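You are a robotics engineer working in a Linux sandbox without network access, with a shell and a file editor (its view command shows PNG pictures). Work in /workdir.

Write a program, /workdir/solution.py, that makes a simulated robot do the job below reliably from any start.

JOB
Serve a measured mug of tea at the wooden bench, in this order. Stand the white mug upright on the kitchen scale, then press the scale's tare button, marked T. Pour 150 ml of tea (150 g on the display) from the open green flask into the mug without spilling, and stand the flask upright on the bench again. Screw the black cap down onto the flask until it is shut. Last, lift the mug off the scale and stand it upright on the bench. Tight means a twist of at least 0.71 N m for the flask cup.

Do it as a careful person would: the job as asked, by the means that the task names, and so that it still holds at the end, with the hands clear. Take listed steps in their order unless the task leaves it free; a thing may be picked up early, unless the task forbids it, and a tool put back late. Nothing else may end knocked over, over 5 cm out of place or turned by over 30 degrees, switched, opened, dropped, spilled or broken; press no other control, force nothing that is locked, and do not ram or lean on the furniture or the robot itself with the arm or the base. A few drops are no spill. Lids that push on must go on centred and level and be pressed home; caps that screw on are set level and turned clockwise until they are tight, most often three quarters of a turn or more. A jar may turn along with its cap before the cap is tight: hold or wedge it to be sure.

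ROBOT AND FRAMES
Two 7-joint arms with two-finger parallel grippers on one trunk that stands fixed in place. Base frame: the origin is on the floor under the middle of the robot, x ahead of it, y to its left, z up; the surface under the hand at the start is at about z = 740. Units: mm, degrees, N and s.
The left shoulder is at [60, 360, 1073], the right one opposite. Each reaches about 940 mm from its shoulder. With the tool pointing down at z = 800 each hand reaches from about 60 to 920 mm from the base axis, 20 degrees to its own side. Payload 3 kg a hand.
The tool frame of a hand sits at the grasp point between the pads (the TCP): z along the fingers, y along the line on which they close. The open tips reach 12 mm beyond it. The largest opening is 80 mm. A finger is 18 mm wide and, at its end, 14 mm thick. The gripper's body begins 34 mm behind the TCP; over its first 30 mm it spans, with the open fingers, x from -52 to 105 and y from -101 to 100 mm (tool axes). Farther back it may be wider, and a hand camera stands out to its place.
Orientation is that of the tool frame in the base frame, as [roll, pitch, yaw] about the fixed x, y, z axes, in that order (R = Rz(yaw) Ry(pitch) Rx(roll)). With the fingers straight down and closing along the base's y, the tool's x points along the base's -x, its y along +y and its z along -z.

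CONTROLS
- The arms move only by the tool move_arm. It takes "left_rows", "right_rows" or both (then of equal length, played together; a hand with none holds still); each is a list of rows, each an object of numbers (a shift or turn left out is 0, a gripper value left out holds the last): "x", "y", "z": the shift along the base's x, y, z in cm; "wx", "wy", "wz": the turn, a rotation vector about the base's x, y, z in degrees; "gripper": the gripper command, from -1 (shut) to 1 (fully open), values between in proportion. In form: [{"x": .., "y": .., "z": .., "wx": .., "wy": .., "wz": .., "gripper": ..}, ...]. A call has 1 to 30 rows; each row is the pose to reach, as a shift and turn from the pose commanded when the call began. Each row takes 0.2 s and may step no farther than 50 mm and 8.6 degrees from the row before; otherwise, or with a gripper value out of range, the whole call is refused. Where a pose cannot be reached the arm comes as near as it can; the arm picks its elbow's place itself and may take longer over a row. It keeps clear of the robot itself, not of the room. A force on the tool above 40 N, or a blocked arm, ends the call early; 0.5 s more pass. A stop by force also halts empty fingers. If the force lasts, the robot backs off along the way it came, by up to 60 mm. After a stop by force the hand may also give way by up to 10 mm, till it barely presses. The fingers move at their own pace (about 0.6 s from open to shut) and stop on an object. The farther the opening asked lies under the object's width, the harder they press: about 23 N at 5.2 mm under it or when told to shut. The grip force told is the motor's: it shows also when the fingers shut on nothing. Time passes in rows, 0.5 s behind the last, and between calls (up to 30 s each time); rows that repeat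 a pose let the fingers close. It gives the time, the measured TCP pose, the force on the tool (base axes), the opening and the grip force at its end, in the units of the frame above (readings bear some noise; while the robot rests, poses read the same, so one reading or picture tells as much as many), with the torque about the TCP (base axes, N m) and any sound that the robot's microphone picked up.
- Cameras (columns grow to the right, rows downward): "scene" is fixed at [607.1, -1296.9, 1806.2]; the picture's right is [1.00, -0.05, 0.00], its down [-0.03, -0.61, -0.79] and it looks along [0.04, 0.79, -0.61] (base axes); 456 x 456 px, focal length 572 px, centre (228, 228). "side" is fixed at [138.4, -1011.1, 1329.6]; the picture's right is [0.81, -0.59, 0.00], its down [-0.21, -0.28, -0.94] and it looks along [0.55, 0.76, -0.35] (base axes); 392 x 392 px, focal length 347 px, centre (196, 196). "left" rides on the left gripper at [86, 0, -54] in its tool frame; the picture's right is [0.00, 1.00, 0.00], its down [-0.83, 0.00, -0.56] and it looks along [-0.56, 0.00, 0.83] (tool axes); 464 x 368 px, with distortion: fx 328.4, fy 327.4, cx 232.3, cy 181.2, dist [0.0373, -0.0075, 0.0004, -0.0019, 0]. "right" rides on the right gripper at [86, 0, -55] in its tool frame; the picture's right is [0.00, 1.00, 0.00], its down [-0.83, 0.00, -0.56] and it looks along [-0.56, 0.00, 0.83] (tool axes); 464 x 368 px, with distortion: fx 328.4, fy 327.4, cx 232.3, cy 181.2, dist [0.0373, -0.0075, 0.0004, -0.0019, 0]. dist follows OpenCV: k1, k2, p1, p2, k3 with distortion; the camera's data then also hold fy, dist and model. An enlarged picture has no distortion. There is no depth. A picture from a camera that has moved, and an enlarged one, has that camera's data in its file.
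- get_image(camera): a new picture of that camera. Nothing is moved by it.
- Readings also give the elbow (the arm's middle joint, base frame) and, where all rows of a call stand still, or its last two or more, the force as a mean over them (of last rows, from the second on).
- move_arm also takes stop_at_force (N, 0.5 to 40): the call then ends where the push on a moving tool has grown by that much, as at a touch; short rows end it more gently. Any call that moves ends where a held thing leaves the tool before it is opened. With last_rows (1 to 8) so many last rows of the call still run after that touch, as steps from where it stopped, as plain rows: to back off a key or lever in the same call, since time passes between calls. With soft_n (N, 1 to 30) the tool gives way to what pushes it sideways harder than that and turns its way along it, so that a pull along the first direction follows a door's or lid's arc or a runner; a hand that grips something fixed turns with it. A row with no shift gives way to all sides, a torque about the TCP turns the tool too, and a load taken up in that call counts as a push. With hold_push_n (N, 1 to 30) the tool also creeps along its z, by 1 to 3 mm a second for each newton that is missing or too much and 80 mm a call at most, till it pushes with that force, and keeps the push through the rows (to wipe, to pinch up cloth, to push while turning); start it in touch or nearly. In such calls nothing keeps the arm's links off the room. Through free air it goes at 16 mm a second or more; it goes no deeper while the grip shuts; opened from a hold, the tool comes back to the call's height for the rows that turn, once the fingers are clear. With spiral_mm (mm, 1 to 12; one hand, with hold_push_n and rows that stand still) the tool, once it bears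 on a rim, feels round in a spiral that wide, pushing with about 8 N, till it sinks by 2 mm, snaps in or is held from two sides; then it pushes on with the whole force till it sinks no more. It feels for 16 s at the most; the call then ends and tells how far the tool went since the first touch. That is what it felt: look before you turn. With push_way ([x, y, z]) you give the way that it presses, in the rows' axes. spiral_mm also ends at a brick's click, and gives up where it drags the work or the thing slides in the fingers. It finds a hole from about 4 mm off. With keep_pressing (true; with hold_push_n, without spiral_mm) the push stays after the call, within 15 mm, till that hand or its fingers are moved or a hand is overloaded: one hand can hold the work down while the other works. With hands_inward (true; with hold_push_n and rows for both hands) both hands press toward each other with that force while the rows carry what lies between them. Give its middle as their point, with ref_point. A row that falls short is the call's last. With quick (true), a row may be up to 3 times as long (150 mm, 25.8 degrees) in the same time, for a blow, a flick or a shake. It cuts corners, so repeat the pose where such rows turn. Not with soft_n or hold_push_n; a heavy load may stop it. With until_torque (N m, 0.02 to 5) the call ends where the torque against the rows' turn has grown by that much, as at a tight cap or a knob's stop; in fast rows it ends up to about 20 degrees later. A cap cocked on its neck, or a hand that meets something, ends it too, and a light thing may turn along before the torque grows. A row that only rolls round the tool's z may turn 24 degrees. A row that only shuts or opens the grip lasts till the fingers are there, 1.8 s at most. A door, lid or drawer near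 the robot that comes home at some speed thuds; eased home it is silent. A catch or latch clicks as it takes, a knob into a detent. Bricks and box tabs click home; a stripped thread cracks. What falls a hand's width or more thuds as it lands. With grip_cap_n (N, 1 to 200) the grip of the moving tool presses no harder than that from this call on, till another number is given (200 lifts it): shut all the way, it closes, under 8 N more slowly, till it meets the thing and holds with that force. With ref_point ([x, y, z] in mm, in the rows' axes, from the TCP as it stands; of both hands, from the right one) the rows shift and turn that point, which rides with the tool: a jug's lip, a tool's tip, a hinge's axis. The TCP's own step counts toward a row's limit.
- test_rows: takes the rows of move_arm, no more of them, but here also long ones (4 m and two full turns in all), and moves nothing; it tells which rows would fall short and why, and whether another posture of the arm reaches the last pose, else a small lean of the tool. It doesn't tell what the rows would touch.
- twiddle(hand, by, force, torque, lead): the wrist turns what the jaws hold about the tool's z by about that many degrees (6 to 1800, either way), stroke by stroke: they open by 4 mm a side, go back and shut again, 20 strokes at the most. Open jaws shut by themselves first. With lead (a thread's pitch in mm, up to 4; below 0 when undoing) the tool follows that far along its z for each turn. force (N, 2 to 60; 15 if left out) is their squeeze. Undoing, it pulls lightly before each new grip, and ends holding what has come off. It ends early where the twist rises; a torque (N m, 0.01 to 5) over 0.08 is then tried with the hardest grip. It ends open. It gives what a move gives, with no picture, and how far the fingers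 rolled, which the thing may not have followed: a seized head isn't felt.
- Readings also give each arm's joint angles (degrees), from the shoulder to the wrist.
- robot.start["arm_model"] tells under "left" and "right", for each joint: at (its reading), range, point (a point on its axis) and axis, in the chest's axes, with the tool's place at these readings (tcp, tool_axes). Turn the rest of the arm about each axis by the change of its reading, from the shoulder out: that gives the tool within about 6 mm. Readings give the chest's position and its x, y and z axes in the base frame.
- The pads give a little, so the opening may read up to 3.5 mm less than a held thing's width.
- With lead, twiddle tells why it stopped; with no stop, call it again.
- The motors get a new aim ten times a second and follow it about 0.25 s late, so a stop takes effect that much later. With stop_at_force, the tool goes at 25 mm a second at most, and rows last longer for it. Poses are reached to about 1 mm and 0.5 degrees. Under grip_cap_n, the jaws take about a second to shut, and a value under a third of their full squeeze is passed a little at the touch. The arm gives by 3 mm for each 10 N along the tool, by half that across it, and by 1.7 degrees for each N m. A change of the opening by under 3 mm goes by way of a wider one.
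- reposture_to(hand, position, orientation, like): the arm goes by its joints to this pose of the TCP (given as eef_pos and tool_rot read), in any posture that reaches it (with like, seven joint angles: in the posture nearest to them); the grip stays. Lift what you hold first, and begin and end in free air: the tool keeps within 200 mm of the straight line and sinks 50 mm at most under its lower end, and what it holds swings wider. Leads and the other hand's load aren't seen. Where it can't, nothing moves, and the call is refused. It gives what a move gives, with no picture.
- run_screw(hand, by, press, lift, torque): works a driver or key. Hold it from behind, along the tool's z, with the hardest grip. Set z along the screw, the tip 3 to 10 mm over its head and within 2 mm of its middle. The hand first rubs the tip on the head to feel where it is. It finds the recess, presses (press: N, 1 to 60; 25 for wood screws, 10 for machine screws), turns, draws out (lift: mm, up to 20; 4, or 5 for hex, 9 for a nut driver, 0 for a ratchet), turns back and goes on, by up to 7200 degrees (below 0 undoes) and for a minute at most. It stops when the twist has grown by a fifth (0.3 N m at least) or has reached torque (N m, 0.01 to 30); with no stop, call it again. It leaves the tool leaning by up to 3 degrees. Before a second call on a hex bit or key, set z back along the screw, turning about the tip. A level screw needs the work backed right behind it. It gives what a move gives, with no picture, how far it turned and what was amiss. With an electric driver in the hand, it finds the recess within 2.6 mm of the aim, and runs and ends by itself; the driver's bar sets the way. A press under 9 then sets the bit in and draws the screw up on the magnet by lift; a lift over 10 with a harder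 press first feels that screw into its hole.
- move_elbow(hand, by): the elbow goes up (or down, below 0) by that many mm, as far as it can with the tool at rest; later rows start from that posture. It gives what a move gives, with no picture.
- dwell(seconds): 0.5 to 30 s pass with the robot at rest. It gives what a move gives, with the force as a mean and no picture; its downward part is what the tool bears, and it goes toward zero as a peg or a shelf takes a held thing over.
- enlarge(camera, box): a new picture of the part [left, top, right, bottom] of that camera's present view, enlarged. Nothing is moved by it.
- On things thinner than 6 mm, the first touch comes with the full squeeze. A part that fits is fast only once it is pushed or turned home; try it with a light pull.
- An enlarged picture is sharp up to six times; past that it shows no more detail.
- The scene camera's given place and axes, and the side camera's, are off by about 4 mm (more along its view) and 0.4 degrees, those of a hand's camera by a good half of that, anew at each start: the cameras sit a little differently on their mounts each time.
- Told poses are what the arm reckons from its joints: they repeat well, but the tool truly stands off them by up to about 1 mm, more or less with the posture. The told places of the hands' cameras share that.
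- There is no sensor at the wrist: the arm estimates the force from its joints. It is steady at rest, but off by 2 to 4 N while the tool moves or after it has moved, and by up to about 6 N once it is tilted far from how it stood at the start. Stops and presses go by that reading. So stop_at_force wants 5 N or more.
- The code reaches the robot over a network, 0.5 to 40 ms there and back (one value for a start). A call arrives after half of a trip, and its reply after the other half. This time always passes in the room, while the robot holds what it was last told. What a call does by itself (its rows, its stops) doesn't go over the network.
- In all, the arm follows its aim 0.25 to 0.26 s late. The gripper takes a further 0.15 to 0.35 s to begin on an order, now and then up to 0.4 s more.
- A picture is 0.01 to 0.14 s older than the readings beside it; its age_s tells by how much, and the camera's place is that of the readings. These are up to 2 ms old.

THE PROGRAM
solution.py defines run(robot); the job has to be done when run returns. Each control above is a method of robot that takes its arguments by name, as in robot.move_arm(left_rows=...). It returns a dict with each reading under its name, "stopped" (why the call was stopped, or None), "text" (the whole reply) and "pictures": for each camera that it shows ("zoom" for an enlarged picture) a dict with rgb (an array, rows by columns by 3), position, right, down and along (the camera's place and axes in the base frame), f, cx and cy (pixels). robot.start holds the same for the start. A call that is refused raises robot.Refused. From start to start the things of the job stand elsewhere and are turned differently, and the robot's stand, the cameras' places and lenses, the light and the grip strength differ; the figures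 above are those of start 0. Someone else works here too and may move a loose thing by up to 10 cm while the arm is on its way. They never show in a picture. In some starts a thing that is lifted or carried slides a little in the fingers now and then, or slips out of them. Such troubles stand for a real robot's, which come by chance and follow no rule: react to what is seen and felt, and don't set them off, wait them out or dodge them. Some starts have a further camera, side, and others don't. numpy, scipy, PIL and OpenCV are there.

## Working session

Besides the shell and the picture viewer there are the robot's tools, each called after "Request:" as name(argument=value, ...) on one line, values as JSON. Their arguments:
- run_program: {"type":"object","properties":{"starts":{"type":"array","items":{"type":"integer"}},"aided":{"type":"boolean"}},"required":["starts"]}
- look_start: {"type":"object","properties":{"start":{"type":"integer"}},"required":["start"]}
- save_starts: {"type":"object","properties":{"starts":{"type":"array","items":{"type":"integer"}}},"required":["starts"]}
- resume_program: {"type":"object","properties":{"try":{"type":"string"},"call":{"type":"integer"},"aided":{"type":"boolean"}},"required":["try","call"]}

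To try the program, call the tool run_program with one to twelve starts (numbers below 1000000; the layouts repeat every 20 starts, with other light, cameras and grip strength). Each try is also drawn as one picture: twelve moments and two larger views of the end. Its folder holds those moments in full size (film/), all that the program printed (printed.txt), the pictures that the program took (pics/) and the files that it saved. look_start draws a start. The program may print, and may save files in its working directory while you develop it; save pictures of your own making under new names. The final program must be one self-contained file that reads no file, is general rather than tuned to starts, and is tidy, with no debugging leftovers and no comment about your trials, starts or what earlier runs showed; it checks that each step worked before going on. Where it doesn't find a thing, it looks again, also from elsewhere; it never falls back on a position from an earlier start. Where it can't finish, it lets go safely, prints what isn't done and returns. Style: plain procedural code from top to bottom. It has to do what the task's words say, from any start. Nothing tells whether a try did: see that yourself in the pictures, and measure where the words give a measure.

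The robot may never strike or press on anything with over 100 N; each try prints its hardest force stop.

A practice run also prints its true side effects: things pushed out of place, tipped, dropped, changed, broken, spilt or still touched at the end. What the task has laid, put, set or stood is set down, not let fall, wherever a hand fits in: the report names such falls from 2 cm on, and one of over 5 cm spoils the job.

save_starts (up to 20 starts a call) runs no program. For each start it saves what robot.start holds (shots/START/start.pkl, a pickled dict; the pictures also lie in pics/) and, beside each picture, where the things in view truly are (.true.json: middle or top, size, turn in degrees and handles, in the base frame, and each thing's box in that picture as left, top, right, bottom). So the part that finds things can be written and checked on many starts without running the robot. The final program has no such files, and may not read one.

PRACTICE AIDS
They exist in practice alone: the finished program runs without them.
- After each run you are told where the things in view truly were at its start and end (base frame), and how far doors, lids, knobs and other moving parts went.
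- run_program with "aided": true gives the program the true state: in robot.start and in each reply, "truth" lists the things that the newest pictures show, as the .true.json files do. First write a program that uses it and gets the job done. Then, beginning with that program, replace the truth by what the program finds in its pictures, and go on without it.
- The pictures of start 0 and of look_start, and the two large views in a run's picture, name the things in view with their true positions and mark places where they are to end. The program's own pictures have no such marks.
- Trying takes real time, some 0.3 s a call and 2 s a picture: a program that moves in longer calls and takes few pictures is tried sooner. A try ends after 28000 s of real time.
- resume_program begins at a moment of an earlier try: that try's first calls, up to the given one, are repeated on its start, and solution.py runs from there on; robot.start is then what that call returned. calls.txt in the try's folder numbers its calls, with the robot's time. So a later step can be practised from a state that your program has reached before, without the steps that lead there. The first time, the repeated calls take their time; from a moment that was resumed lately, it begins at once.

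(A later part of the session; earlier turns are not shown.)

```bash
cd /workdir && cat src/c_see.py
```

```text
# ---------------------------------------------------------------- seeing

def project(picture, points):
    offset = points - picture['position']
    depth = np.maximum(offset @ picture['along'], 1.0)
    x, y = offset @ picture['right'] / depth, offset @ picture['down'] / depth
    k1, k2, p1, p2 = picture.get('dist', np.zeros(4))[:4]
    r = np.minimum(x * x + y * y, 2.0)
    gain = 1 + k1 * r + k2 * r * r + 2 * p1 * y + 2 * p2 * x
    return np.stack([picture['cx'] + picture['f'] * (x * gain + p2 * r),
                     picture['cy'] + picture.get('fy', picture['f']) * (y * gain + p1 * r)], -1) - 0.5


def sample(image, pixels):
    """The image at these pixels; not a number outside it."""
    at = np.resize(np.clip(pixels, -9, 9999).astype(np.float32), (pixels.size // 1000 + 1, 500, 2))
    values = cv2.remap(image, at, None, cv2.INTER_LINEAR, borderValue=(np.nan,) * 4)
    return np.resize(values, pixels.shape[:-1] + image.shape[2:])


def blur(image, by):
    return cv2.GaussianBlur(image.astype(np.float32), (0, 0), by)


def ramp(values, zero, one):
    return np.clip((values - zero) / (one - zero), 0, 1)


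def see(robot, camera):
    """A new picture, with maps of its edges and colours, and without the hand's own fingers."""
    picture = dict(call(robot.get_image, camera=camera)['pictures'][camera])
    red, green, blue = blur(picture['rgb'], 0.8).transpose(2, 0, 1)
    light = red + green + blue + 30
    warm, green = blur((red - blue) / light, 0.7), blur((green - (red + blue) / 2) / light, 0.7)
    split = cv2.threshold(np.uint8(255 * ramp(warm, -0.1, 0.2)), 0, 1, cv2.THRESH_OTSU)[0] * 0.3 / 255 - 0.1
    wood, leaf = ramp(warm, split - 0.02, split + 0.02), ramp(green, 0.025, 0.06)
    shade = np.log(light / np.median(light[warm > split]))
    grey = (1 - wood) * (1 - leaf)
    picture['tone'] = np.dstack([shade, 4 * warm, 4 * green])
    white, black = grey * ramp(shade, -0.5, 0.1), (1 - wood / 2) * (1 - leaf) * ramp(shade, 0.4, 0)
    picture['colour'] = dict(bench=wood, flask=leaf, neck=leaf, scale=grey, mug=white, handle=white, cap=black)
    across, down = (cv2.Sobel(picture['tone'], -1, k, 1 - k, scale=1 / 8) for k in (1, 0))
    xx, yy, xy = (blur((a * b).sum(2), 1.2) for a, b in ((across, across), (down, down), (across, down)))
    picture['grain'] = np.dstack([xx - yy, 2 * xy]) / (xx + yy + 4e-4)[..., None]
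    if camera in HANDS:
        place, turn = pose_of(camera)
        gap = state[camera + '_grip_width'] / 2
        if camera not in mounts:
            mounts[camera] = find_mount(picture, place, turn)
        picture['position'] = place + turn.apply(mounts[camera])
        for side in (1, -1):
            finger = grid((-12, 13), (side * (gap - 3), side * (gap + 32)), (-34, 13))
            hide(picture, place + turn.apply(finger))
    return picture


def hide(picture, points):
    """Blank the part of the picture that a body with these corners covers."""
    hull = cv2.convexHull(np.clip(project(picture, points), -4000, 4000).astype(np.int32))
    covered = cv2.fillConvexPoly(np.zeros(picture['rgb'].shape[:2], np.uint8), hull, 1) > 0
    picture['grain'][covered] = picture['tone'][covered] = np.nan


def hide_round(pictures, foot, height):
    ring = foot + 42 * toward(np.arange(0, 360, 30))
    for picture in pictures:
        hide(picture, np.vstack([ring, ring + height * UP]))


def contour(picture, name, feet, turn, count=24):
    """The edges that a thing shows from each foot, as the starts and ends of short strokes."""
    parts = np.linspace(0, 1, count // 3 + 1)
    if name == 'handle':
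        lines = [turned(HANDLE, turn)]
    elif name in ('scale', 'panel'):
        middle, half = (PLATE, PLATE_HALF) if name == 'scale' else (DISPLAY, DISPLAY_HALF)
        corners = turned(middle + np.c_[half * [[1, 1], [1, -1], [-1, -1], [-1, 1], [1, 1]], np.zeros(5)], turn)
        lines = [a + np.outer(0.1 + 0.8 * parts, b - a) for a, b in zip(corners, corners[1:])]
        if name == 'panel':
            lines.append(turned(BUTTON + 9 * toward(np.linspace(0, 360, count)), turn))
    else:
        (r0, h0), (r1, h1) = SHAPE[name]
        eye = picture['position'] - feet[:, None]
        widened = r0 + (r1 - r0) * (eye[..., 2] - h0) / (h1 - h0)
        edge = np.degrees(np.arccos(np.clip(widened / np.hypot(eye[..., 0], eye[..., 1] + 1e-6), -1, 1)))
        ring, radii, heights = np.linspace(0, 360, count + 1), r0 + (r1 - r0) * parts, h0 + (h1 - h0) * parts
        lines = [(-ring, r1, h1), (edge * (1 - 2 * parts), r0, h0), (-edge, radii, heights),
                 (edge, radii[::-1], heights[::-1])] + ([(ring, BORE[name], h1)] if name in BORE else [])
        lines = [toward(bearing(eye) + angle) * np.c_[radius] + np.c_[height] * UP for angle, radius, height in lines]
    lines = [feet[:, None] + line for line in lines]
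    return np.hstack([line[:, :-1] for line in lines]), np.hstack([line[:, 1:] for line in lines])


def strokes(picture, starts, ends):
    """Middles, outward normals and lengths of strokes in the picture."""
    a, b = project(picture, starts), project(picture, ends)
    length = np.linalg.norm(b - a, axis=-1) + 1e-6
    return (a + b) / 2, (b - a)[..., ::-1] * [1, -1] / length[..., None], length


def likeness(pictures, name, feet, turn):
    """How well the thing's contour from each foot lies along edges with its colour inside, from 0 to 1."""
    totals = 0
    for picture in pictures:
        middle, normal, length = strokes(picture, *contour(picture, name, feet, turn))
        grain, x, y = sample(picture['grain'], middle), normal[..., 0], normal[..., 1]
        along = grain[..., 0] * (x * x - y * y) + grain[..., 1] * 2 * x * y
        inside = sample(picture['colour'][name], middle - 2.5 * normal * (name != 'handle'))
        if name == 'flask':
            inside -= 0.7 * sample(picture['colour'][name], middle + 3.5 * normal)
        length = np.minimum(length, 30)
        weight = length * np.isfinite(along + inside) / length.sum(1, keepdims=True)
        totals = totals + np.nansum([weight * along, weight * inside, weight], axis=2)
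    along, inside, _ = totals / (np.maximum(totals[2], 0.45) + 0.05)
    return (0.15 + 0.85 * along) * inside + (name == 'handle') * 0.3 * np.maximum(1 - totals[2], 0)


def search(pictures, name, feet, turns=(0,)):
    """The best likeness among the feet and turns, with its foot and turn."""
    scores = np.array([likeness(pictures, name, feet, turn) for turn in turns])
    return scores.max(), feet[scores.max(0).argmax()], turns[scores.max(1).argmax()]


def snap(picture, starts, ends, ways, reach):
    """The shift along the given ways that lays the strokes on the edges within so many pixels."""
    middle, normal, length = strokes(picture, starts, ends)
    offsets = np.arange(-reach, reach + 0.1, 0.25)
    line = middle[:, None] + normal[:, None] * offsets[:, None]
    step = np.linalg.norm(sample(picture['tone'], line + normal[:, None])
                          - sample(picture['tone'], line - normal[:, None]), axis=-1)
    seen = length * np.isfinite(step).all(1)
    step = np.nan_to_num(step) * (1 - 0.4 * (offsets / reach) ** 2)
    found, trust = offsets[step.argmax(1)], seen * ramp(step.max(1), 0.015, 0.1)
    effect = np.stack([((strokes(picture, starts + way, ends + way)[0] - middle) * normal).sum(1) for way in ways], 1)
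    weight = trust
    for spread in (reach, reach / 2, 1.5, 1, 1):
        steps = np.linalg.solve(effect.T @ (effect * weight[:, None]) + np.eye(len(ways)), effect.T @ (weight * found))
        weight = trust / (1 + ((found - effect @ steps) / spread) ** 2) ** 2
    return steps @ ways


def find_mount(picture, place, turn):
    """The true place of a hand's camera in the tool frame, from where the open fingers appear."""
    lines = [place + turn.apply(np.linspace(a, b, 16)[::s] * [1, s, 1]) for a, b in FINGER_EDGES for s in (1, -1)]
    starts, ends = np.vstack([line[:-1] for line in lines]), np.vstack([line[1:] for line in lines])
    shifts = grid(*[range(-8, 9)] * 3)[:, None]
    middle, normal, _ = strokes(picture, starts + shifts, ends + shifts)
    light = blur(picture['rgb'].mean(2), 2)
    step = np.maximum(sample(light, middle + 4 * normal) - sample(light, middle - 4 * normal), 0)
    shift = shifts[(np.nansum(step.reshape(len(shifts), len(lines), -1), 2) + 150).prod(1).argmax(), 0]
    for reach in (4, 2.5):
        shift = shift + snap(picture, starts + shift, ends + shift, np.eye(3), reach)
    return turn.inv().apply(picture['position'] - shift - place)


def look_down(robot, shift):
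    for hand in HANDS:
        if np.linalg.norm(pose_of(hand)[0] - lookout(hand, shift)[0]) > 25:
            glide_on(robot, hand, lookout(hand, shift))
    return [see(robot, hand) for hand in HANDS]


def find_bench(pictures):
    xs, ys = np.arange(200, 1200, 5), np.arange(-800, 800, 5)
    wood = np.any([sample(p['colour']['bench'], project(p, grid(xs, ys, [BENCH]))) > 0.5 for p in pictures], 0)
    wood = wood.reshape(len(xs), len(ys))
    xs, ys = xs[wood.sum(1) > 60], ys[wood.sum(0) > 30]
    if len(xs) > 40 and len(ys) > 80:
        world['bench'] = np.array([xs[0], ys[0]]) + 15, np.array([xs[-1], ys[-1]]) - 15


def find_handle(pictures, foot):
    """Note which way the mug's handle points; where it seems hidden, an earlier sighting stands."""
    hide_round(pictures, foot, 95)
    score, _, turn = search(pictures, 'handle', foot[None], range(0, 360, 5))
    if score > 0.4 or len(pictures) > 1:
        world['handle'] = turn


def find(pictures, name):
    """Search the whole bench for a thing and note its place. Returns whether it is there."""
    low, high = world['bench']
    feet = grid(range(low[0] - 30, high[0], 6), range(low[1], high[1], 6), [PAN if name == 'scale' else BENCH])
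    if name in ('mug', 'cap'):
        feet[off_scale(feet) == 0, 2] = PAN
    score, foot, turn = search(pictures, name, feet, range(-21, 22, 7) if name == 'scale' else [0])
    if score < SURE[name]:
        return False
    if name == 'scale':
        world['scale turn'] = turn
    if name == 'mug' and (foot[2] == BENCH or 'handle' not in world):
        find_handle(pictures, foot)
    if name == 'flask' and is_capped():
        world['cap'] = foot + SHUT * UP
    world[name] = foot
    return True


def survey(robot, *names):
    """Find the things from above, or all of them if none is named; for a missing one, look from elsewhere too."""
    missing, pictures = list(names or ('flask', 'scale', 'mug', 'cap')), []
    if 'cap' in missing and is_capped():
        missing.remove('cap')
    for shift in ((0, 0), (-90, 140), (60, -140), (-90, -140), (60, 140)):
        pictures += look_down(robot, shift)
        if 'bench' not in world:
            find_bench(pictures)
        for name, height in (('flask', 265), ('scale', 0), ('mug', 95), ('cap', 0)):
            if name in missing:
                if 'bench' not in world or not find(pictures, name):
                    break
                missing.remove(name)
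            if height:
                hide_round(pictures, world[name], height)
        if not missing:
            return
    raise Trouble('the %s cannot be found' % missing[0])


def measure(picture, name, feet, ways):
    """The exact foot of a thing that is near one of the feet."""
    score, foot, turn = search([picture], name, feet, [world['scale turn']])
    if name == 'scale':
        score, foot, turn = search([picture], name, foot + grid(*[range(-6, 7, 2)] * 2, [0]), turn + np.array([-3.5, 0, 3.5]))
        world['scale turn'] = turn
    for reach in (6, 3, 3):
        starts, ends = contour(picture, 'panel' if name == 'scale' else name, foot[None], turn, 72)
        foot = foot + snap(picture, starts[0], ends[0], ways, reach)
    if max(score, likeness([picture], name, foot[None], turn)[0]) < 0.75 * SURE[name]:
        raise Trouble('the %s is not to be seen where it should be' % name)
    return foot


def confirm(picture, name):
    """Measure a standing thing from near by; if it has been moved, the step has to begin anew."""
    thing = 'flask' if name == 'neck' else name
    foot = measure(picture, name, world[thing] + grid(*[range(-104, 105, 2)] * 2, [0]), np.eye(3)[:2])
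    if apart(foot, world[thing]) > 18:
        raise Trouble('the %s has moved by %.0f mm' % (thing, apart(foot, world[thing])))
    world[thing] = foot


def is_capped():
    return 'cap' in world and world['cap'][2] > PAN


def is_on_pan():
    return apart(world['mug'], world['scale']) < 34


def read_display(robot):
    """The grams on the display, or None if it shows anything else."""
    zoom = call(robot.enlarge, camera='right', box=world['display box'])['pictures']['zoom']
    place, turn = pose_of('right')
    flat = on_scale(DISPLAY + grid(np.arange(20, -20, -0.25), np.arange(38, -38, -0.25), [0])).reshape(160, 304, 3)
    flat = np.nan_to_num(sample(blur(zoom['rgb'], 0.7), project(dict(zoom, position=place + turn.apply(mounts['right'])), flat)))
    x, y = cv2.minMaxLoc(cv2.blur(2 * flat[..., 1] - flat[..., 0] - flat[..., 2], (244, 98))[49:-49, 122:-122])[3]
    window = flat[y + 3:y + 94, x + 6:x + 238].mean(2)
    ink = 1 - window / np.maximum(cv2.blur(cv2.morphologyEx(window, cv2.MORPH_CLOSE, np.ones((25, 25))), (15, 15)), 1)
    ink = ramp(ink, 0, max(np.percentile(ink, 97), 0.1))
    text = ''
    for x, y, width, height, area in sorted(cv2.connectedComponentsWithStats(np.uint8(ink > 0.55))[2][1:].tolist()):
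        if area > 80 and height < 20:
            text += '-'
        elif area > 80:
            for part in np.array_split(ink[y:y + height, x:x + width], max(round(width / height / 0.8), 1), axis=1):
                shades = 9 * cv2.resize(part, (6, 9), interpolation=cv2.INTER_AREA).ravel()
                miss, sign = min((np.std(shades - [int(c) for c in rows if c != ' ']), sign) for sign, rows in SIGNS.items())
                text += sign if miss < 1.5 else '?'
    return int(text[:-1]) if re.fullmatch(r'-?\d+g', text) else None
```

```bash
cd /workdir && cat src/d_plan.py
```

```text
# ---------------------------------------------------------------- grips and places

def rim_pose(foot, heading, side, lean):
    """Fingers astride the mug's wall, on the left (side 1) or right (side -1) of the heading."""
    along = toward(heading) * (5 * np.sin(np.radians(lean)))[..., None]
    return above((foot + 37 * toward(heading + 90 * side) - along, tool(heading, lean)), RIM_GRIP + lean / 2)


def body_pose(foot, heading, height):
    """Level fingers round the flask's body."""
    return foot + height * UP - 5 * toward(heading), level(heading)


def pour_pose(tip, heading, foot_rise, hand_rise):
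    """The flask tipped toward the mug, with its lip over the mug once the tea can reach it."""
    turn = level(heading, tip)
    lip = turn.apply([MOUTH - POUR_GRIP, 25, 5])
    place = world['mug'] + toward(heading + 90) * (14 + np.interp(tip, [0, 30, 50, 60], [115, 50, 10, 0])) - lip
    for_foot = 27 + POUR_GRIP * np.cos(np.radians(tip)) + 38 * np.sin(np.radians(tip)) + foot_rise
    place[..., 2] = PAN + np.maximum(np.maximum(for_foot, 127 + hand_rise), 122 - lip[..., 2])
    return place, turn


def button_pose(heading, lean):
    """The lowest edge of the shut fingers on the tare button."""
    turn = tool(heading, lean)
    edge = np.stack(np.broadcast_arrays(np.minimum(lean, 7), 0, 12), -1)
    return on_scale(BUTTON) - turn.apply(edge), turn


def plan_mug(spots, spot_costs):
    """How to take the mug and where to set it down: heading, side, lean, spot and heading there."""
    index, first, side, lean, second = grid(range(len(spots)), range(-80, 81, 20), (1, -1),
                                            (0, 10, 20, 28, 36), range(-45, 46, 15)).T
    goals = spots[index.astype(int)]
    cost = spot_costs[index.astype(int)] + (lean / 15) ** 2 + (first / 60) ** 2 + (second / 45) ** 2
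    first += bearing(world['mug'] - shoulder('right'))
    second += bearing(goals - shoulder('right'))
    cost += 4 * np.maximum(60 - abs(wrap(world['handle'] - first - 90 * side)), 0)
    to_button = wrap(world['handle'] + second - first - bearing(on_scale(BUTTON) - goals))
    cost += (goals[:, 2] > BENCH) * 8 * np.maximum(1 - abs(to_button) / 70, 0)
    take, put = rim_pose(world['mug'], first, side, lean), rim_pose(goals, second, side, lean)
    taking, joints = strain('right', [back(take, 70), take], DOWN_POSTURE, ('mug',), 36)
    putting, _ = strain('right', [above(take, 45), above(put, 30)], joints, ('mug', 'handle'), 36, MUG_LOAD, parts=3)
    best = cheapest(cost + 0.5 * taking + putting, 'carry the mug')
    return first[best], side[best], lean[best], goals[best], second[best]


def plan_press():
    heading, lean = grid(range(-30, 91, 15), range(10, 51, 8)).T
    press = button_pose(heading, lean)
    cost, _ = strain('right', [above(press, 60), press], DOWN_POSTURE, gap=0)
    best = cheapest(cost + (lean / 25) ** 2, 'press the tare button')
    return heading[best], lean[best]


def plan_watch(attempt):
    """A view of the display from the front right, out of the left arm's way and of the window's glare."""
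    heading, elevation, distance = grid((30, 45, 60, 75), (44, 52, 60), (320, 380, 440)).T
    pose = view(on_scale(DISPLAY), heading, elevation, distance)
    cost, _ = strain('right', [pose], DOWN_POSTURE)
    wanted = (45, 30, 60)[attempt % 3]
    best = cheapest(cost + ((heading - wanted) / 10) ** 2 + ((elevation - 52) / 6) ** 2 + ((distance - 380) / 50) ** 2,
                    'watch the display')
    return pose[0][best], pose[1][best]


def body_costs(hand, feet, slant, height):
    """Cost and heading of gripping the flask at each foot, slanting inward from the line to the shoulder."""
    heading = bearing(feet - shoulder(hand)) + SIDE[hand] * slant
    pose = body_pose(feet, heading, height)
    start, _ = solve(hand, ready(hand), LEVEL_POSTURE[None], 30)
    route = [above(back(pose, 95), 130), back(pose, 95), pose]
    cost, _ = strain(hand, route, start, ('flask',), alone=True)
    return cost + ((slant - 40) / 20) ** 2, heading


def plan_body_grip(hand, height):
    cost, heading = body_costs(hand, world['flask'], np.arange(-20, 111, 5.0), height)
    return heading[cheapest(cost, 'grip the flask')]


def plan_pour():
    """The hand's heading while it pours, and how far the flask's foot and the hand must rise to clear the cap."""
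    styles = grid(range(-6, 25, 6), (0, 25, 50), (0, 12, 25, 40))
    route = [pour_pose(tip, *styles.T) for tip in (0, 30, 60, 90)]
    cost, _ = strain('left', route, joints_of('left'), ('flask', 'mug', 'handle'), 74, FLASK_LOAD, parts=3, alone=True)
    return styles[cheapest(cost + (((styles - [16, 0, 0]) / [8, 30, 10]) ** 2).sum(1), 'pour')]


def plan_stand():
    """A place for the flask where the right hand can steady it and the left can put the cap on."""
    spots = grid(range(440, 781, 20), range(-100, 341, 20), [BENCH])
    room = spot_room(spots, ('flask',))
    spots, room = spots[room > 55], room[room > 55]
    slants = np.arange(20, 81, 15.0)
    feet, slant = np.repeat(spots, len(slants), 0), np.tile(slants, len(spots))
    leaving, heading = body_costs('left', feet, slant, POUR_GRIP)
    holding, _ = body_costs('right', feet, slant, HOLD_GRIP)
    capping, _ = strain('left', [(spots + 330 * UP, tool(bearing(spots - shoulder('left'))))], DOWN_POSTURE,
                        ('flask',), alone=True)
    from_cap = off_line(world['cap'], spots, spots - [300, 0, 0])
    from_mug_arm = off_line(spots, shoulder('right'), world['mug'])
    cost = (holding.reshape(len(spots), -1).min(1) + capping + (np.maximum(90 - room, 0) / 15) ** 2
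            + (np.maximum(230 - from_cap, 0) / 20) ** 2 + (np.maximum(260 - from_mug_arm, 0) / 30) ** 2
            + apart(spots, pose_of('left')[0]) / 200)
    best = cheapest(np.repeat(cost, len(slants)) + leaving, 'stand the flask')
    return feet[best], heading[best]


def plan_cap():
    slant = np.arange(-90, 91, 15.0)
    heading = bearing(world['cap'] - shoulder('left')) + slant
    pose = world['cap'] + CAP_GRIP * UP + 0 * toward(heading), tool(heading)
    cost, _ = strain('left', [above(pose, 100), pose], DOWN_POSTURE, ('cap',))
    return heading[cheapest(cost + (slant / 50) ** 2, 'take the cap')]


def bench_spots():
    """Some free places for the mug, near the scale and toward the right arm, with their costs."""
    spots = grid(range(400, 861, 40), range(-600, 1, 40), [BENCH])
    cost = ((np.maximum(130 - spot_room(spots, ('mug', 'handle')), 0) / 6) ** 2 + apart(spots, world['mug']) / 100
            + (np.maximum(abs(apart(spots, shoulder('right')) - 630) - 80, 0) / 30) ** 2)
    order = cost.argsort()[:3]
    return spots[order], cost[order]


def pan_spots():
    """The middle of the pan and places a little nearer, for a scale at the end of the arm's reach."""
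    nearer = np.array([0.0, 12, 24])
    return world['scale'] - np.outer(nearer, toward(bearing(world['scale'] - shoulder('right')))), (nearer / 9) ** 2
```

```bash
cd /workdir && cat src/e_job.py && cat src/z_dbg.py
```

```text
# ---------------------------------------------------------------- handling

def take(robot, hand, name, pose, widths):
    """Ease the open fingers round the thing and shut them; the opening tells whether it is there."""
    if glide(robot, hand, pose, step=5, stop_at_force=8) and np.linalg.norm(pose_of(hand)[0] - pose[0]) > 4:
        raise Trouble('the fingers met the %s on their way in' % name)
    width = grip(robot, hand, -1)
    if not widths[0] < width < widths[1]:
        raise Trouble('the grip on the %s is %.0f mm wide' % (name, width))


def lift(robot, hand, name, pose, by):
    held[hand] = name, pose
    move(robot, hand, above(pose, by), step=12)


def set_down(robot, hand, pose):
    """Lower the load until it stands, let go and draw the fingers clear."""
    height = np.inf
    while height - pose_of(hand)[0][2] > 4 and pose_of(hand)[0][2] > pose[0][2] + 3:
        height = pose_of(hand)[0][2]
        if not glide(robot, hand, above(pose, -10), step=4, stop_at_force=6):
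            raise Trouble('nothing bears the ' + held[hand][0])
    let_go(robot, hand)


def let_go(robot, hand):
    astride = hand == 'right' and not is_level(hand) and state['right_grip_width'] < 40
    grip(robot, hand, ASTRIDE if astride else 1)
    held.pop(hand, None)
    glide_on(robot, hand, back(pose_of(hand), 80), step=14)


def carry_mug(robot, spots):
    """Pinch the mug's wall with the right hand and stand the mug on the best of the spots."""
    heading, side, lean, goal, goal_heading = plan_mug(*spots)
    travel(robot, 'right', back(rim_pose(world['mug'], heading, side, lean), 95), gripper=1)
    picture = see(robot, 'right')
    confirm(picture, 'mug')
    if world['mug'][2] == BENCH:
        find_handle([picture], world['mug'])
    if abs(wrap(world['handle'] - heading - 90 * side)) < 35:
        raise Trouble('the handle is in the way')
    move(robot, 'right', back(rim_pose(world['mug'], heading, side, lean), 54), step=15, gripper=ASTRIDE)
    confirm(see(robot, 'right'), 'mug')
    pinch, put = rim_pose(world['mug'], heading, side, lean), rim_pose(goal, goal_heading, side, lean)
    move(robot, 'right', back(pinch, 48))
    take(robot, 'right', 'mug', pinch, (2, 12))
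    lift(robot, 'right', 'mug', pinch, PAN + 25 - world['mug'][2])
    move(robot, 'right', above(put, PAN + 25 - goal[2]), step=18, turn=4, within=1.5)
    set_down(robot, 'right', put)
    world['mug'], world['handle'] = goal, world['handle'] + goal_heading - heading
    grip(robot, 'right', 1)
    confirm(see(robot, 'right'), 'mug')


def grip_flask(robot, hand, height):
    """Close level fingers round the standing flask, looking again as they near it."""
    heading = plan_body_grip(hand, height)
    swing(robot, hand, ready(hand), LEVEL_POSTURE)
    travel(robot, hand, back(body_pose(world['flask'], heading, height), 100), gripper=1)
    confirm(see(robot, hand), 'flask')
    move(robot, hand, back(body_pose(world['flask'], heading, height), 55), step=15, within=1)
    confirm(see(robot, hand), 'flask')
    pose = body_pose(world['flask'], heading, height)
    move(robot, hand, back(pose, 45), within=0.6)
    take(robot, hand, 'flask', pose, (70, 78))
    return pose


def stand_flask(robot):
    foot, heading = plan_stand()
    pose = body_pose(foot, heading, POUR_GRIP)
    travel(robot, 'left', above(pose, 45), FLASK_LOAD, ('flask',), step=18, turn=3)
    set_down(robot, 'left', pose)
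    world['flask'] = foot
    confirm(see(robot, 'left'), 'flask')
    park(robot, 'left')


def watch_display(robot):
    """Aim the right camera at the scale, see that the mug is on it, and return what the display shows."""
    for attempt in range(3):
        travel(robot, 'right', plan_watch(attempt), gripper=1)
        picture = see(robot, 'right')
        confirm(picture, 'scale')
        confirm(picture, 'mug')
        if not is_on_pan():
            raise Trouble('the mug is off the pan')
        world['display box'] = (np.tile(project(picture, on_scale(DISPLAY)), 2) + [-60, -48, 60, 48]).astype(int).tolist()
        grams = read_display(robot)
        if grams is not None:
            return grams
    raise Trouble('the display cannot be read')


def steady_reading(robot):
    grams = None
    for _ in range(6):
        call(robot.dwell, seconds=0.5)
        before, grams = grams, read_display(robot)
        if grams is not None and grams == before:
            return grams
    raise Trouble('the display does not settle')


def run_tea(robot, style, tip, grams):
    """Tip the flask on in small steps so that the flow eases off toward the portion. Returns the last tip."""
    goal, most = (PORTION - 3, 0.3) if grams > PORTION / 2 else (PORTION + 3, 0.8)
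    clock, rate, step, unread = state['clock'], 0.0, 0.0, 0
    while grams + 0.7 * rate < goal and unread < 2:
        wanted = np.clip((goal - grams) / 4 - 2, 2, 10)
        step = np.clip(0.5 * (np.cbrt(wanted) - np.cbrt(rate)) + 0.023 * wanted - 0.4 * step, -1, most)
        step = 0 if unread else 1.5 if grams < 2 else step
        if tip > 110:
            raise Trouble('the flask is empty at %d g' % grams)
        glide_on(robot, 'left', pour_pose(tip + step, *style), start=pour_pose(tip, *style))
        tip += step
        reading = read_display(robot)
        unread = unread + 1 if reading is None else 0
        if not unread:
            rate = 0.45 * rate + 0.55 * max(reading - grams, 0) / (state['clock'] - clock)
            grams, clock = reading, state['clock']
    return tip


def take_cap(robot):
    turn = tool(plan_cap())
    travel(robot, 'left', (world['cap'] + 136 * UP, turn))
    confirm(see(robot, 'left'), 'cap')
    move(robot, 'left', (world['cap'] + 90 * UP, turn), step=15, within=1)
    confirm(see(robot, 'left'), 'cap')
    pose = world['cap'] + CAP_GRIP * UP, turn
    move(robot, 'left', above(pose, 45), within=0.6)
    take(robot, 'left', 'cap', pose, (64, 77))
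    lift(robot, 'left', 'cap', pose, 30)


def screw_on(robot, turn):
    """Lower the cap over the neck, by where it is seen to sit in the fingers, and start it on its thread."""
    foot = world['flask'] + (SHUT + 4) * UP
    travel(robot, 'left', (foot + (CAP_GRIP + 70) * UP, turn), CAP_LOAD, ('cap',), step=22, within=1)
    place = pose_of('left')[0]
    near = place + turn.apply(grid(range(-12, 13, 2), [0], range(CAP_GRIP - 6, CAP_GRIP + 19, 2)))
    seat = place + foot - measure(see(robot, 'left'), 'cap', near, np.eye(3)), turn
    move(robot, 'left', above(seat, 58), step=6, within=0.5)
    glide(robot, 'left', above(seat, -6), step=4, stop_at_force=7)
    if pose_of('left')[0][2] > seat[0][2] + 25:
        call(robot.move_arm, left_rows=[{}] * 4, hold_push_n=10, spiral_mm=5)
    call(robot.move_arm, left_rows=[{}] * 6, hold_push_n=10)
    if pose_of('left')[0][2] > seat[0][2] + 12 or state['left_grip_width'] < 60:
        raise Trouble('the cap does not go over the neck')
    held.pop('left')
    world['cap'] = foot
    call(robot.move_arm, left_rows=[{'wz': 8.0 * k} for k in range(1, 6)], hold_push_n=8)
    call(robot.move_arm, left_rows=[{'wz': -8.0 * k} for k in range(1, 21)], hold_push_n=8, until_torque=TIGHT)


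def tighten(robot):
    """Turn the cap on until the twist rises, and again with a fresh grip until it turns no farther."""
    for _ in range(5):
        reply = call(robot.twiddle, hand='left', by=720, force=23, torque=TIGHT, lead=3)
        if not 70 < state['right_grip_width'] < 78:
            raise Trouble('the flask has left the right hand')
        if reply['stopped'] and 'torque' not in reply['stopped']:
            raise Trouble('the turning was stopped: ' + reply['stopped'])
        if reply['stopped'] and abs(reply['fingers rolled']) < 20:
            return
    raise Trouble('the cap does not get tight')


# ---------------------------------------------------------------- the steps

def first_look(robot):
    find_bench(look_down(robot, (0, 0)))
    survey(robot)


def mug_on_scale(robot):
    if not is_on_pan():
        carry_mug(robot, pan_spots())
    if watch_display(robot) < 50:
        raise Trouble('the scale does not bear the mug')


def tare(robot):
    if not is_on_pan():
        carry_mug(robot, pan_spots())
    watch_display(robot)
    heading, lean = plan_press()
    press = button_pose(heading, lean)
    travel(robot, 'right', above(press, 40), gripper=-1)
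    move(robot, 'right', above(press, 12), step=10, within=1)
    glide(robot, 'right', above(press, -7), step=2, stop_at_force=6)
    move(robot, 'right', above(press, 60))
    watch_display(robot)
    if abs(steady_reading(robot)) > 1:
        raise Trouble('the display is not at zero')
    park(robot, 'right')


def pour(robot):
    if world.get('tea', 0) >= ENOUGH:
        return
    if not is_on_pan():
        carry_mug(robot, pan_spots())
        park(robot, 'right')
    survey(robot, 'flask', 'cap')
    lift(robot, 'left', 'flask', grip_flask(robot, 'left', POUR_GRIP), 45)
    style = plan_pour()
    travel(robot, 'left', pour_pose(0, *style), FLASK_LOAD, ('flask',), step=18, turn=3)
    world['flask'] = pose_of('left')[0] - POUR_GRIP * UP
    grams = watch_display(robot)
    see(robot, 'left')
    tip = 60
    try:
        for angle in (20, 40, tip):
            move(robot, 'left', pour_pose(angle, *style), step=15, turn=4)
        see(robot, 'left')
        for _ in range(5):
            if grams >= ENOUGH:
                break
            move(robot, 'left', pour_pose(tip, *style), turn=0.7)
            tip = run_tea(robot, style, tip, grams) - 1.5
            move(robot, 'left', pour_pose(tip - 4, *style))
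            grams = steady_reading(robot)
            print('POURED', grams, tip)
    finally:
        for angle in (50, 25, 0):
            glide(robot, 'left', pour_pose(angle, *style), step=15, turn=4)
    see(robot, 'left')
    world['tea'] = steady_reading(robot)
    park(robot, 'right')
    stand_flask(robot)
    if world['tea'] < ENOUGH:
        raise Trouble('the mug holds %d g' % world['tea'])


def close_flask(robot):
    survey(robot, 'flask', 'cap')
    if body_costs('right', world['flask'], np.arange(0, 91, 15.0), HOLD_GRIP)[0].min() > 30:
        lift(robot, 'left', 'flask', grip_flask(robot, 'left', POUR_GRIP), 45)
        stand_flask(robot)
    grip_flask(robot, 'right', HOLD_GRIP)
    turn = tool(bearing(world['flask'] - shoulder('left')))
    travel(robot, 'left', (world['flask'] + (MOUTH + 75) * UP, turn), gripper=1)
    if is_capped():
        confirm(see(robot, 'left'), 'cap')
        take(robot, 'left', 'cap', (world['cap'] + CAP_GRIP * UP, turn), (64, 77))
    else:
        confirm(see(robot, 'left'), 'neck')
        take_cap(robot)
        screw_on(robot, turn)
    tighten(robot)
    let_go(robot, 'left')
    foot = measure(see(robot, 'left'), 'cap', world['cap'] + grid(*[range(-8, 9, 2)] * 3), np.eye(3))
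    print('CAP', foot - world['flask'])
    if abs(foot[2] - BENCH - SHUT) > 5:
        raise Trouble('the cap is not down')
    let_go(robot, 'right')
    park(robot, 'left')
    park(robot, 'right')


def mug_on_bench(robot):
    if world['mug'][2] > BENCH:
        carry_mug(robot, bench_spots())
    park(robot, 'right')
    survey(robot, 'mug')
    if world['mug'][2] > BENCH or off_scale(world['mug'][None]) < 40:
        raise Trouble('the mug is not clear of the scale')


def clear_hands(robot):
    """Set down what the hands hold where it was taken, and bring them up."""
    for hand in HANDS:
        if hand in held and state[hand + '_grip_width'] > 2:
            name, home = held[hand]
            load = {'mug': MUG_LOAD, 'flask': FLASK_LOAD, 'cap': CAP_LOAD}[name]
            glide_on(robot, hand, above(pose_of(hand), 70 if name == 'cap' else 15), step=12)
            travel(robot, hand, above(home, 45), load, (name, 'handle'), step=18, turn=4)
            set_down(robot, hand, home)
        elif pose_of(hand)[0][2] < BENCH + 300:
            let_go(robot, hand)
        held.pop(hand, None)
    for hand in HANDS:
        park(robot, hand)


def run(robot):
    state.update(robot.start)
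    steps = [(first_look, 'find the things'), (mug_on_scale, 'stand the mug on the scale'), (tare, 'tare the scale'),
             (pour, 'pour the tea'), (close_flask, 'screw the cap on'), (mug_on_bench, 'stand the mug on the bench')]
    for number, (step, aim) in enumerate(steps):
        for attempt in range(4):
            try:
                if attempt:
                    clear_hands(robot)
                    survey(robot)
                step(robot)
                break
            except (Trouble, robot.Refused) as trouble:
                print('While trying to %s: %s.' % (aim, trouble))
        else:
            try:
                clear_hands(robot)
            except (Trouble, robot.Refused) as trouble:
                print('While letting go: %s.' % trouble)
            print('Not done: %s.' % '; '.join(aim for _, aim in steps[number:]))
            return
    print('Done: %d g of tea served, flask shut.' % world['tea'])

# ================= development wrapper
import pickle, sys as _sys, time as _time
LOGF = open('log.txt', 'w'); TRUTH = globals().get('TRUTH', {}); _PICS = []; _LAST = {}
_KEY = {'mug': 'mug', 'flask': 'vacuum flask', 'cap': 'flask cup'}
class _Spy:
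    def __init__(s, r): s._r = r; s.start = r.start; s.Refused = r.Refused; s.n = 0; s.note(r.start)
    def note(s, r):
        T = {t['name']: t for t in r.get('truth', [])}; TRUTH.update(T); return T
    def __getattr__(s, name):
        f = getattr(s._r, name)
        def g(**kw):
            fr = _sys._getframe(1); st = []
            while fr and fr.f_code.co_name not in ('_run', 'run'):
                if fr.f_code.co_name not in ('call', 'glide', 'glide_on', 'see', 'g', '<lambda>', '<listcomp>', '<dictcomp>'): st.append(fr.f_code.co_name)
                fr = fr.f_back
            r = f(**kw); s.n += 1; T = s.note(r); where = '/'.join(st[::-1])
            if name in ('get_image', 'enlarge'):
                _PICS.append(dict(n=s.n, pic=list(r['pictures'].values())[0] if name == 'get_image' or s.n % 4 == 0 else None, cam=kw['camera'], kind=name, where=where, truth=T, world=dict(world), shift=dict(mounts), held=list(held),
                                  state={k: v for k, v in state.items() if k.startswith(HANDS)}))
                if name == 'get_image': LOGF.write('%d pic %s %s\n' % (s.n, kw['camera'], where))
            else:
                h = kw.get('hand') or ('left' if 'left_rows' in kw else 'right'); fm = lambda v: ','.join('%.0f' % a for a in v)
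                line = '%d %.0fs %s %s p=%s F=%s w=%.1f q=%s' % (s.n, r['clock'], where, h[0], fm(r[h + '_eef_pos']), fm(r[h + '_wrist_force']), r[h + '_grip_width'], fm(r[h + '_joint angles']))
                if h in held and _KEY[held[h][0]] in T:
                    t = T[_KEY[held[h][0]]]; R = Rotation.from_euler('xyz', r[h + '_tool_rot'], degrees=True)
                    line += ' IN=%s tilt=%s' % (fm(R.inv().apply(np.array(t['centre']) - r[h + '_eef_pos'])), t.get('tilt'))
                for k, v in r.items():
                    if v and (k in ('stopped', 'heard') or not (k.startswith(('left_', 'right_', 'chest')) or 'joints allow' in k or k in ('text', 'clock', 'truth', 'pictures'))): line += ' [%s: %s]' % (k, str(v)[:150])
                line += ''.join(' {%s}' % l for l in r['text'].splitlines() if ':' not in l and l.strip())
                LOGF.write(line + '\n')
            for k, n in list(_KEY.items()) + [('scale', 'kitchen scale pan')]:
                if n in T:
                    p = np.array(T[n].get('centre', T[n].get('top')), float)
                    if k in _LAST and k not in [v[0] for v in held.values()] and np.linalg.norm(p - _LAST[k]) > 4: LOGF.write('   JUMP %s %s -> %s yaw %s tilt %s\n' % (k, _LAST[k], p, T[n].get('yaw'), T[n].get('tilt')))
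                    _LAST[k] = p
            LOGF.flush(); return r
        return g
def _true(name):
    k = {'neck': 'flask'}.get(name, name); t = TRUTH.get(_KEY.get(k, 'kitchen scale pan'))
    if not t: return np.full(3, np.nan)
    p = np.array(t.get('centre', t.get('top')), float) - [0, 0, {'mug': 47, 'flask': 126, 'cap': 33}.get(k, 0)]
    return p - 19 * toward(t['yaw']) if k == 'mug' else p
_measure, _search = measure, search; _S = {}
def search(pictures, name, feet, turns=(0,)):
    r = _search(pictures, name, feet, turns); _S[name] = r[0]
    if name == 'handle': LOGF.write('   HANDLE %s true %s s=%.2f\n' % (r[2], TRUTH.get('mug', {}).get('yaw'), r[0]))
    elif len(pictures) > 1: LOGF.write('   FIND %s s=%.2f %s e=%.0f\n' % (name, r[0], r[1], apart(r[1], _true(name))))
    return r
def measure(picture, name, feet, ways):
    try: f = _measure(picture, name, feet, ways)
    except Trouble: LOGF.write('   MEASURE %s failed s=%.2f\n' % (name, _S[name])); raise
    LOGF.write('   MEASURE %s s=%.2f %s e=%s\n' % (name, _S[name], f.round(1), (f - _true(name)).round(1))); return f
_read = read_display
def read_display(robot):
    g = _read(robot); LOGF.write('   read %s tip %.1f t %.1f\n' % (g, np.degrees(np.arccos(np.clip(pose_of("left")[1].as_matrix()[2, 0], -1, 1))), state['clock'])); return g
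_run = run
def run(robot):
    import builtins
    def pr(*a):
        builtins.print(*a); LOGF.write('PRINT ' + ' '.join(map(str, a)) + '\n')
    globals()['print'] = pr
    try: _run(_Spy(robot))
    finally: pickle.dump(_PICS, open('pics.pkl', 'wb')); LOGF.close()
```

```bash
cd /workdir; cat ed.py; cat lg.sh ins.sh seg.sh data.py pt.py; ls runs; cat tests/mugpics.py tests/carry.py
```

```text
def sub(f,*pairs):
    s=open('/workdir/src/'+f).read()
    for a,b in zip(pairs[::2],pairs[1::2]):
        assert s.count(a)==1,(f,a,s.count(a)); s=s.replace(a,b)
    open('/workdir/src/'+f,'w').write(s)
def redo(f,name,text):
    import re
    s=open('/workdir/src/'+f).read()
    m=re.search(r'^def '+name+r'\(.*?(?=^\n\n|\Z)',s,re.S|re.M); assert m,name
    open('/workdir/src/'+f,'w').write(s[:m.start()]+text.lstrip('\n')+s[m.end():])
for d in "$@"; do echo "== $d"; grep -a "JUMP\|{\|While\|Not done\|out of reach\|MISS" $d/log.txt | cut -c1-210; grep -a "read\|POURED" $d/log.txt | awk '/POURED/{printf "[%s] ",$3; next} $2!="'"'0g'"'" && $4>70 {gsub(/[g'"'"']/,"",$2); printf "%s@%s ",$2,$4}' | cut -c1-600; echo; grep -a "IN=" $d/log.txt | sed 's/^\([0-9]*\) [0-9]*s \([a-z_]*\).*IN=\([^ ]*\) tilt=\([0-9.]*\).*/\2 \3 \1/' | awk '{split($2,a,","); if($1!=p||(a[1]-x)^2+(a[2]-y)^2+(a[3]-z)^2>6){printf "%s%s#%s ",($1!=p?"| ":""),$2,$3; x=a[1];y=a[2];z=a[3]} p=$1}'; echo; done
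for d in "$@"; do echo "== $d"; grep -a "JUMP\|{\|While\|Not done\|out of reach\|thud" $d/log.txt | sed 's/ q=[^ ]*//' | cut -c1-170 | head -12; grep -a "IN=" $d/log.txt | sed 's/^\([0-9]*\) [0-9]*s \([a-z_]*\)[^ ]* . p=[^,]*,[^,]*,\([0-9]*\).*IN=\([^ ]*\) tilt=\([0-9.]*\).*/\2 \4 \1 \5 \3/' | awk '{split($2,a,","); if($1!=p||(a[1]-x)^2+(a[2]-y)^2+(a[3]-z)^2>6){printf "%s%s#%s(t%s,z%s) ",($1!=p?"| ":""),$2,$3,$4,$5; x=a[1];y=a[2];z=a[3]} p=$1}'; echo; done
echo "== $1"; grep -av "   read" runs/$1/log.txt | awk -v a=$2 -v b=$3 '$1+0>=a&&$1+0<=b{p=1} $1+0>b{p=0} p' | sed 's/the force on the tool changed.*/force/; s/safely.//; s/\[stopped in.*//' | cut -c1-${4:-190}
import pickle,glob,numpy as np
def u(d): return np.array([np.cos(np.radians(d)),np.sin(np.radians(d)),0])
def truths(T):
    o={}
    if 'mug' in T:
        t=T['mug']; p=np.array(t['centre'])-19*u(t['yaw']); p[2]-=47; o['mug']=p; o['handle']=t['yaw']
    if 'vacuum flask' in T: o['flask']=np.array(T['vacuum flask']['centre'])-[0,0,126]
    if 'flask cup' in T: o['cap']=np.array(T['flask cup']['centre'])-[0,0,33]
    if 'kitchen scale pan' in T: o['scale']=np.array(T['kitchen scale pan']['top'])
    elif 'kitchen scale' in T: o['scale']=np.array(T['kitchen scale']['centre'])+[18,0,9]
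    if 'side bench' in T: o['bench']=np.array(T['side bench']['top'])
    return o
def items(pat='runs/01[3-9]_*'):
    for d in sorted(glob.glob(pat)):
        try: P=pickle.load(open(d+'/pics.pkl','rb'))
        except Exception: continue
        for it in P:
            if it.get('pic') is not None: it['run']=d[5:]; it['T']=truths(it['truth']); yield it
from data import *
import time,sys
G={}
def load():
    G.clear(); exec(''.join(open('src/'+f).read() for f in('a_head.py','b_arm.py','c_see.py','d_plan.py')),G)
load()
class Fake:
    def __init__(s,*its): s.its={it['cam']:it for it in its}
    def get_image(s,camera):
        it=s.its[camera]; G['state'].update({k:v for k,v in it['state'].items() if k.startswith(camera)}); return {'pictures':{camera:it['pic']},'text':'','stopped':None}
def pic_of(it): return G['see'](Fake(it),it['cam'])
np.set_printoptions(precision=2,suppress=True,linewidth=200)
002_start0
003_start0
004_start3
005_start0
006_start0
007_start0
008_start0
009_start0
010_start20
011_start20
012_start20
013_start21
013_start22
013_start23
013_start24
013_start25
013_start26
013_start27
013_start28
014_start25
014_start26
014_start29
014_start30
015_start31
015_start32
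015_start33
015_start34
015_start35
015_start36
015_start37
015_start38
015_start39
015_start40
015_start41
015_start42
016_start34
016_start36
016_start40
016_start41
016_start43
016_start44
016_start45
016_start46
016_start47
016_start48
017_start34
017_start36
017_start40
017_start41
017_start45
017_start47
018_start34
018_start36
018_start40
018_start43

def run(robot):
    state.update(robot.start)
    first_look(robot)
    global lift
    plain = lift; count = [0]
    def lift(robot, hand, name, pose, by):
        see(robot, 'right'); plain(robot, hand, name, pose, by); see(robot, 'right')
        count[0] += 1
        if count[0] >= 2:
            for extra in (3.5, 4.5, 5.5, 7):
                w = state['right_grip_width']
                call(robot.move_arm, right_rows=[{'gripper': (w + extra) / 40 - 1}] * 3); w1 = state['right_grip_width']
                grip(robot, 'right', -1); see(robot, 'right'); see(robot, 'left')
                print(extra, w, w1, state['right_grip_width'], TRUTH['mug'])
                if TRUTH['mug']['tilt'] > 12 or state['right_grip_width'] < 2: raise Trouble('enough')
    try:
        carry_mug(robot, pan_spots()); carry_mug(robot, bench_spots())
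    except Trouble as t: print(t)

def run(robot):
    state.update(robot.start)
    first_look(robot)
    def safely(f):
        try: f()
        except (Trouble, robot.Refused) as t:
            print('While', f.__name__, t)
            try: clear_hands(robot); survey(robot)
            except (Trouble, robot.Refused) as t: print('While clearing', t)
    def mug():
        carry_mug(robot, pan_spots()); carry_mug(robot, bench_spots()); carry_mug(robot, pan_spots()); park(robot, 'right')
    def flask():
        pose = grip_flask(robot, 'left', POUR_GRIP); see(robot, 'left'); see(robot, 'right')
        lift(robot, 'left', 'flask', pose, 45); see(robot, 'left')
        style = plan_pour()
        for k in range(2):
            travel(robot, 'left', pour_pose(0, *style), FLASK_LOAD, ('flask',), step=18, turn=3)
            for angle in (20, 40, 60): move(robot, 'left', pour_pose(angle, *style), step=15, turn=4)
            see(robot, 'left')
            for angle in list(np.arange(60, 72, 1.)) + [50, 25, 0]: move(robot, 'left', pour_pose(angle, *style), step=15, turn=4)
            see(robot, 'left')
            travel(robot, 'left', above(pose, 45), FLASK_LOAD, ('flask',), step=18, turn=3)
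        set_down(robot, 'left', pose); park(robot, 'left')
    def cap():
        for k in range(2):
            take_cap(robot); pose = held['left'][1]; see(robot, 'left')
            for h, dy in ((150, 0), (300, 0), (300, -100), (300, 0), (150, 0), (30, 0)):
                move(robot, 'left', (pose[0] + [0, dy, h], pose[1]), step=22)
            see(robot, 'left'); set_down(robot, 'left', pose)
    for f in (mug, flask, cap): safely(f)
```

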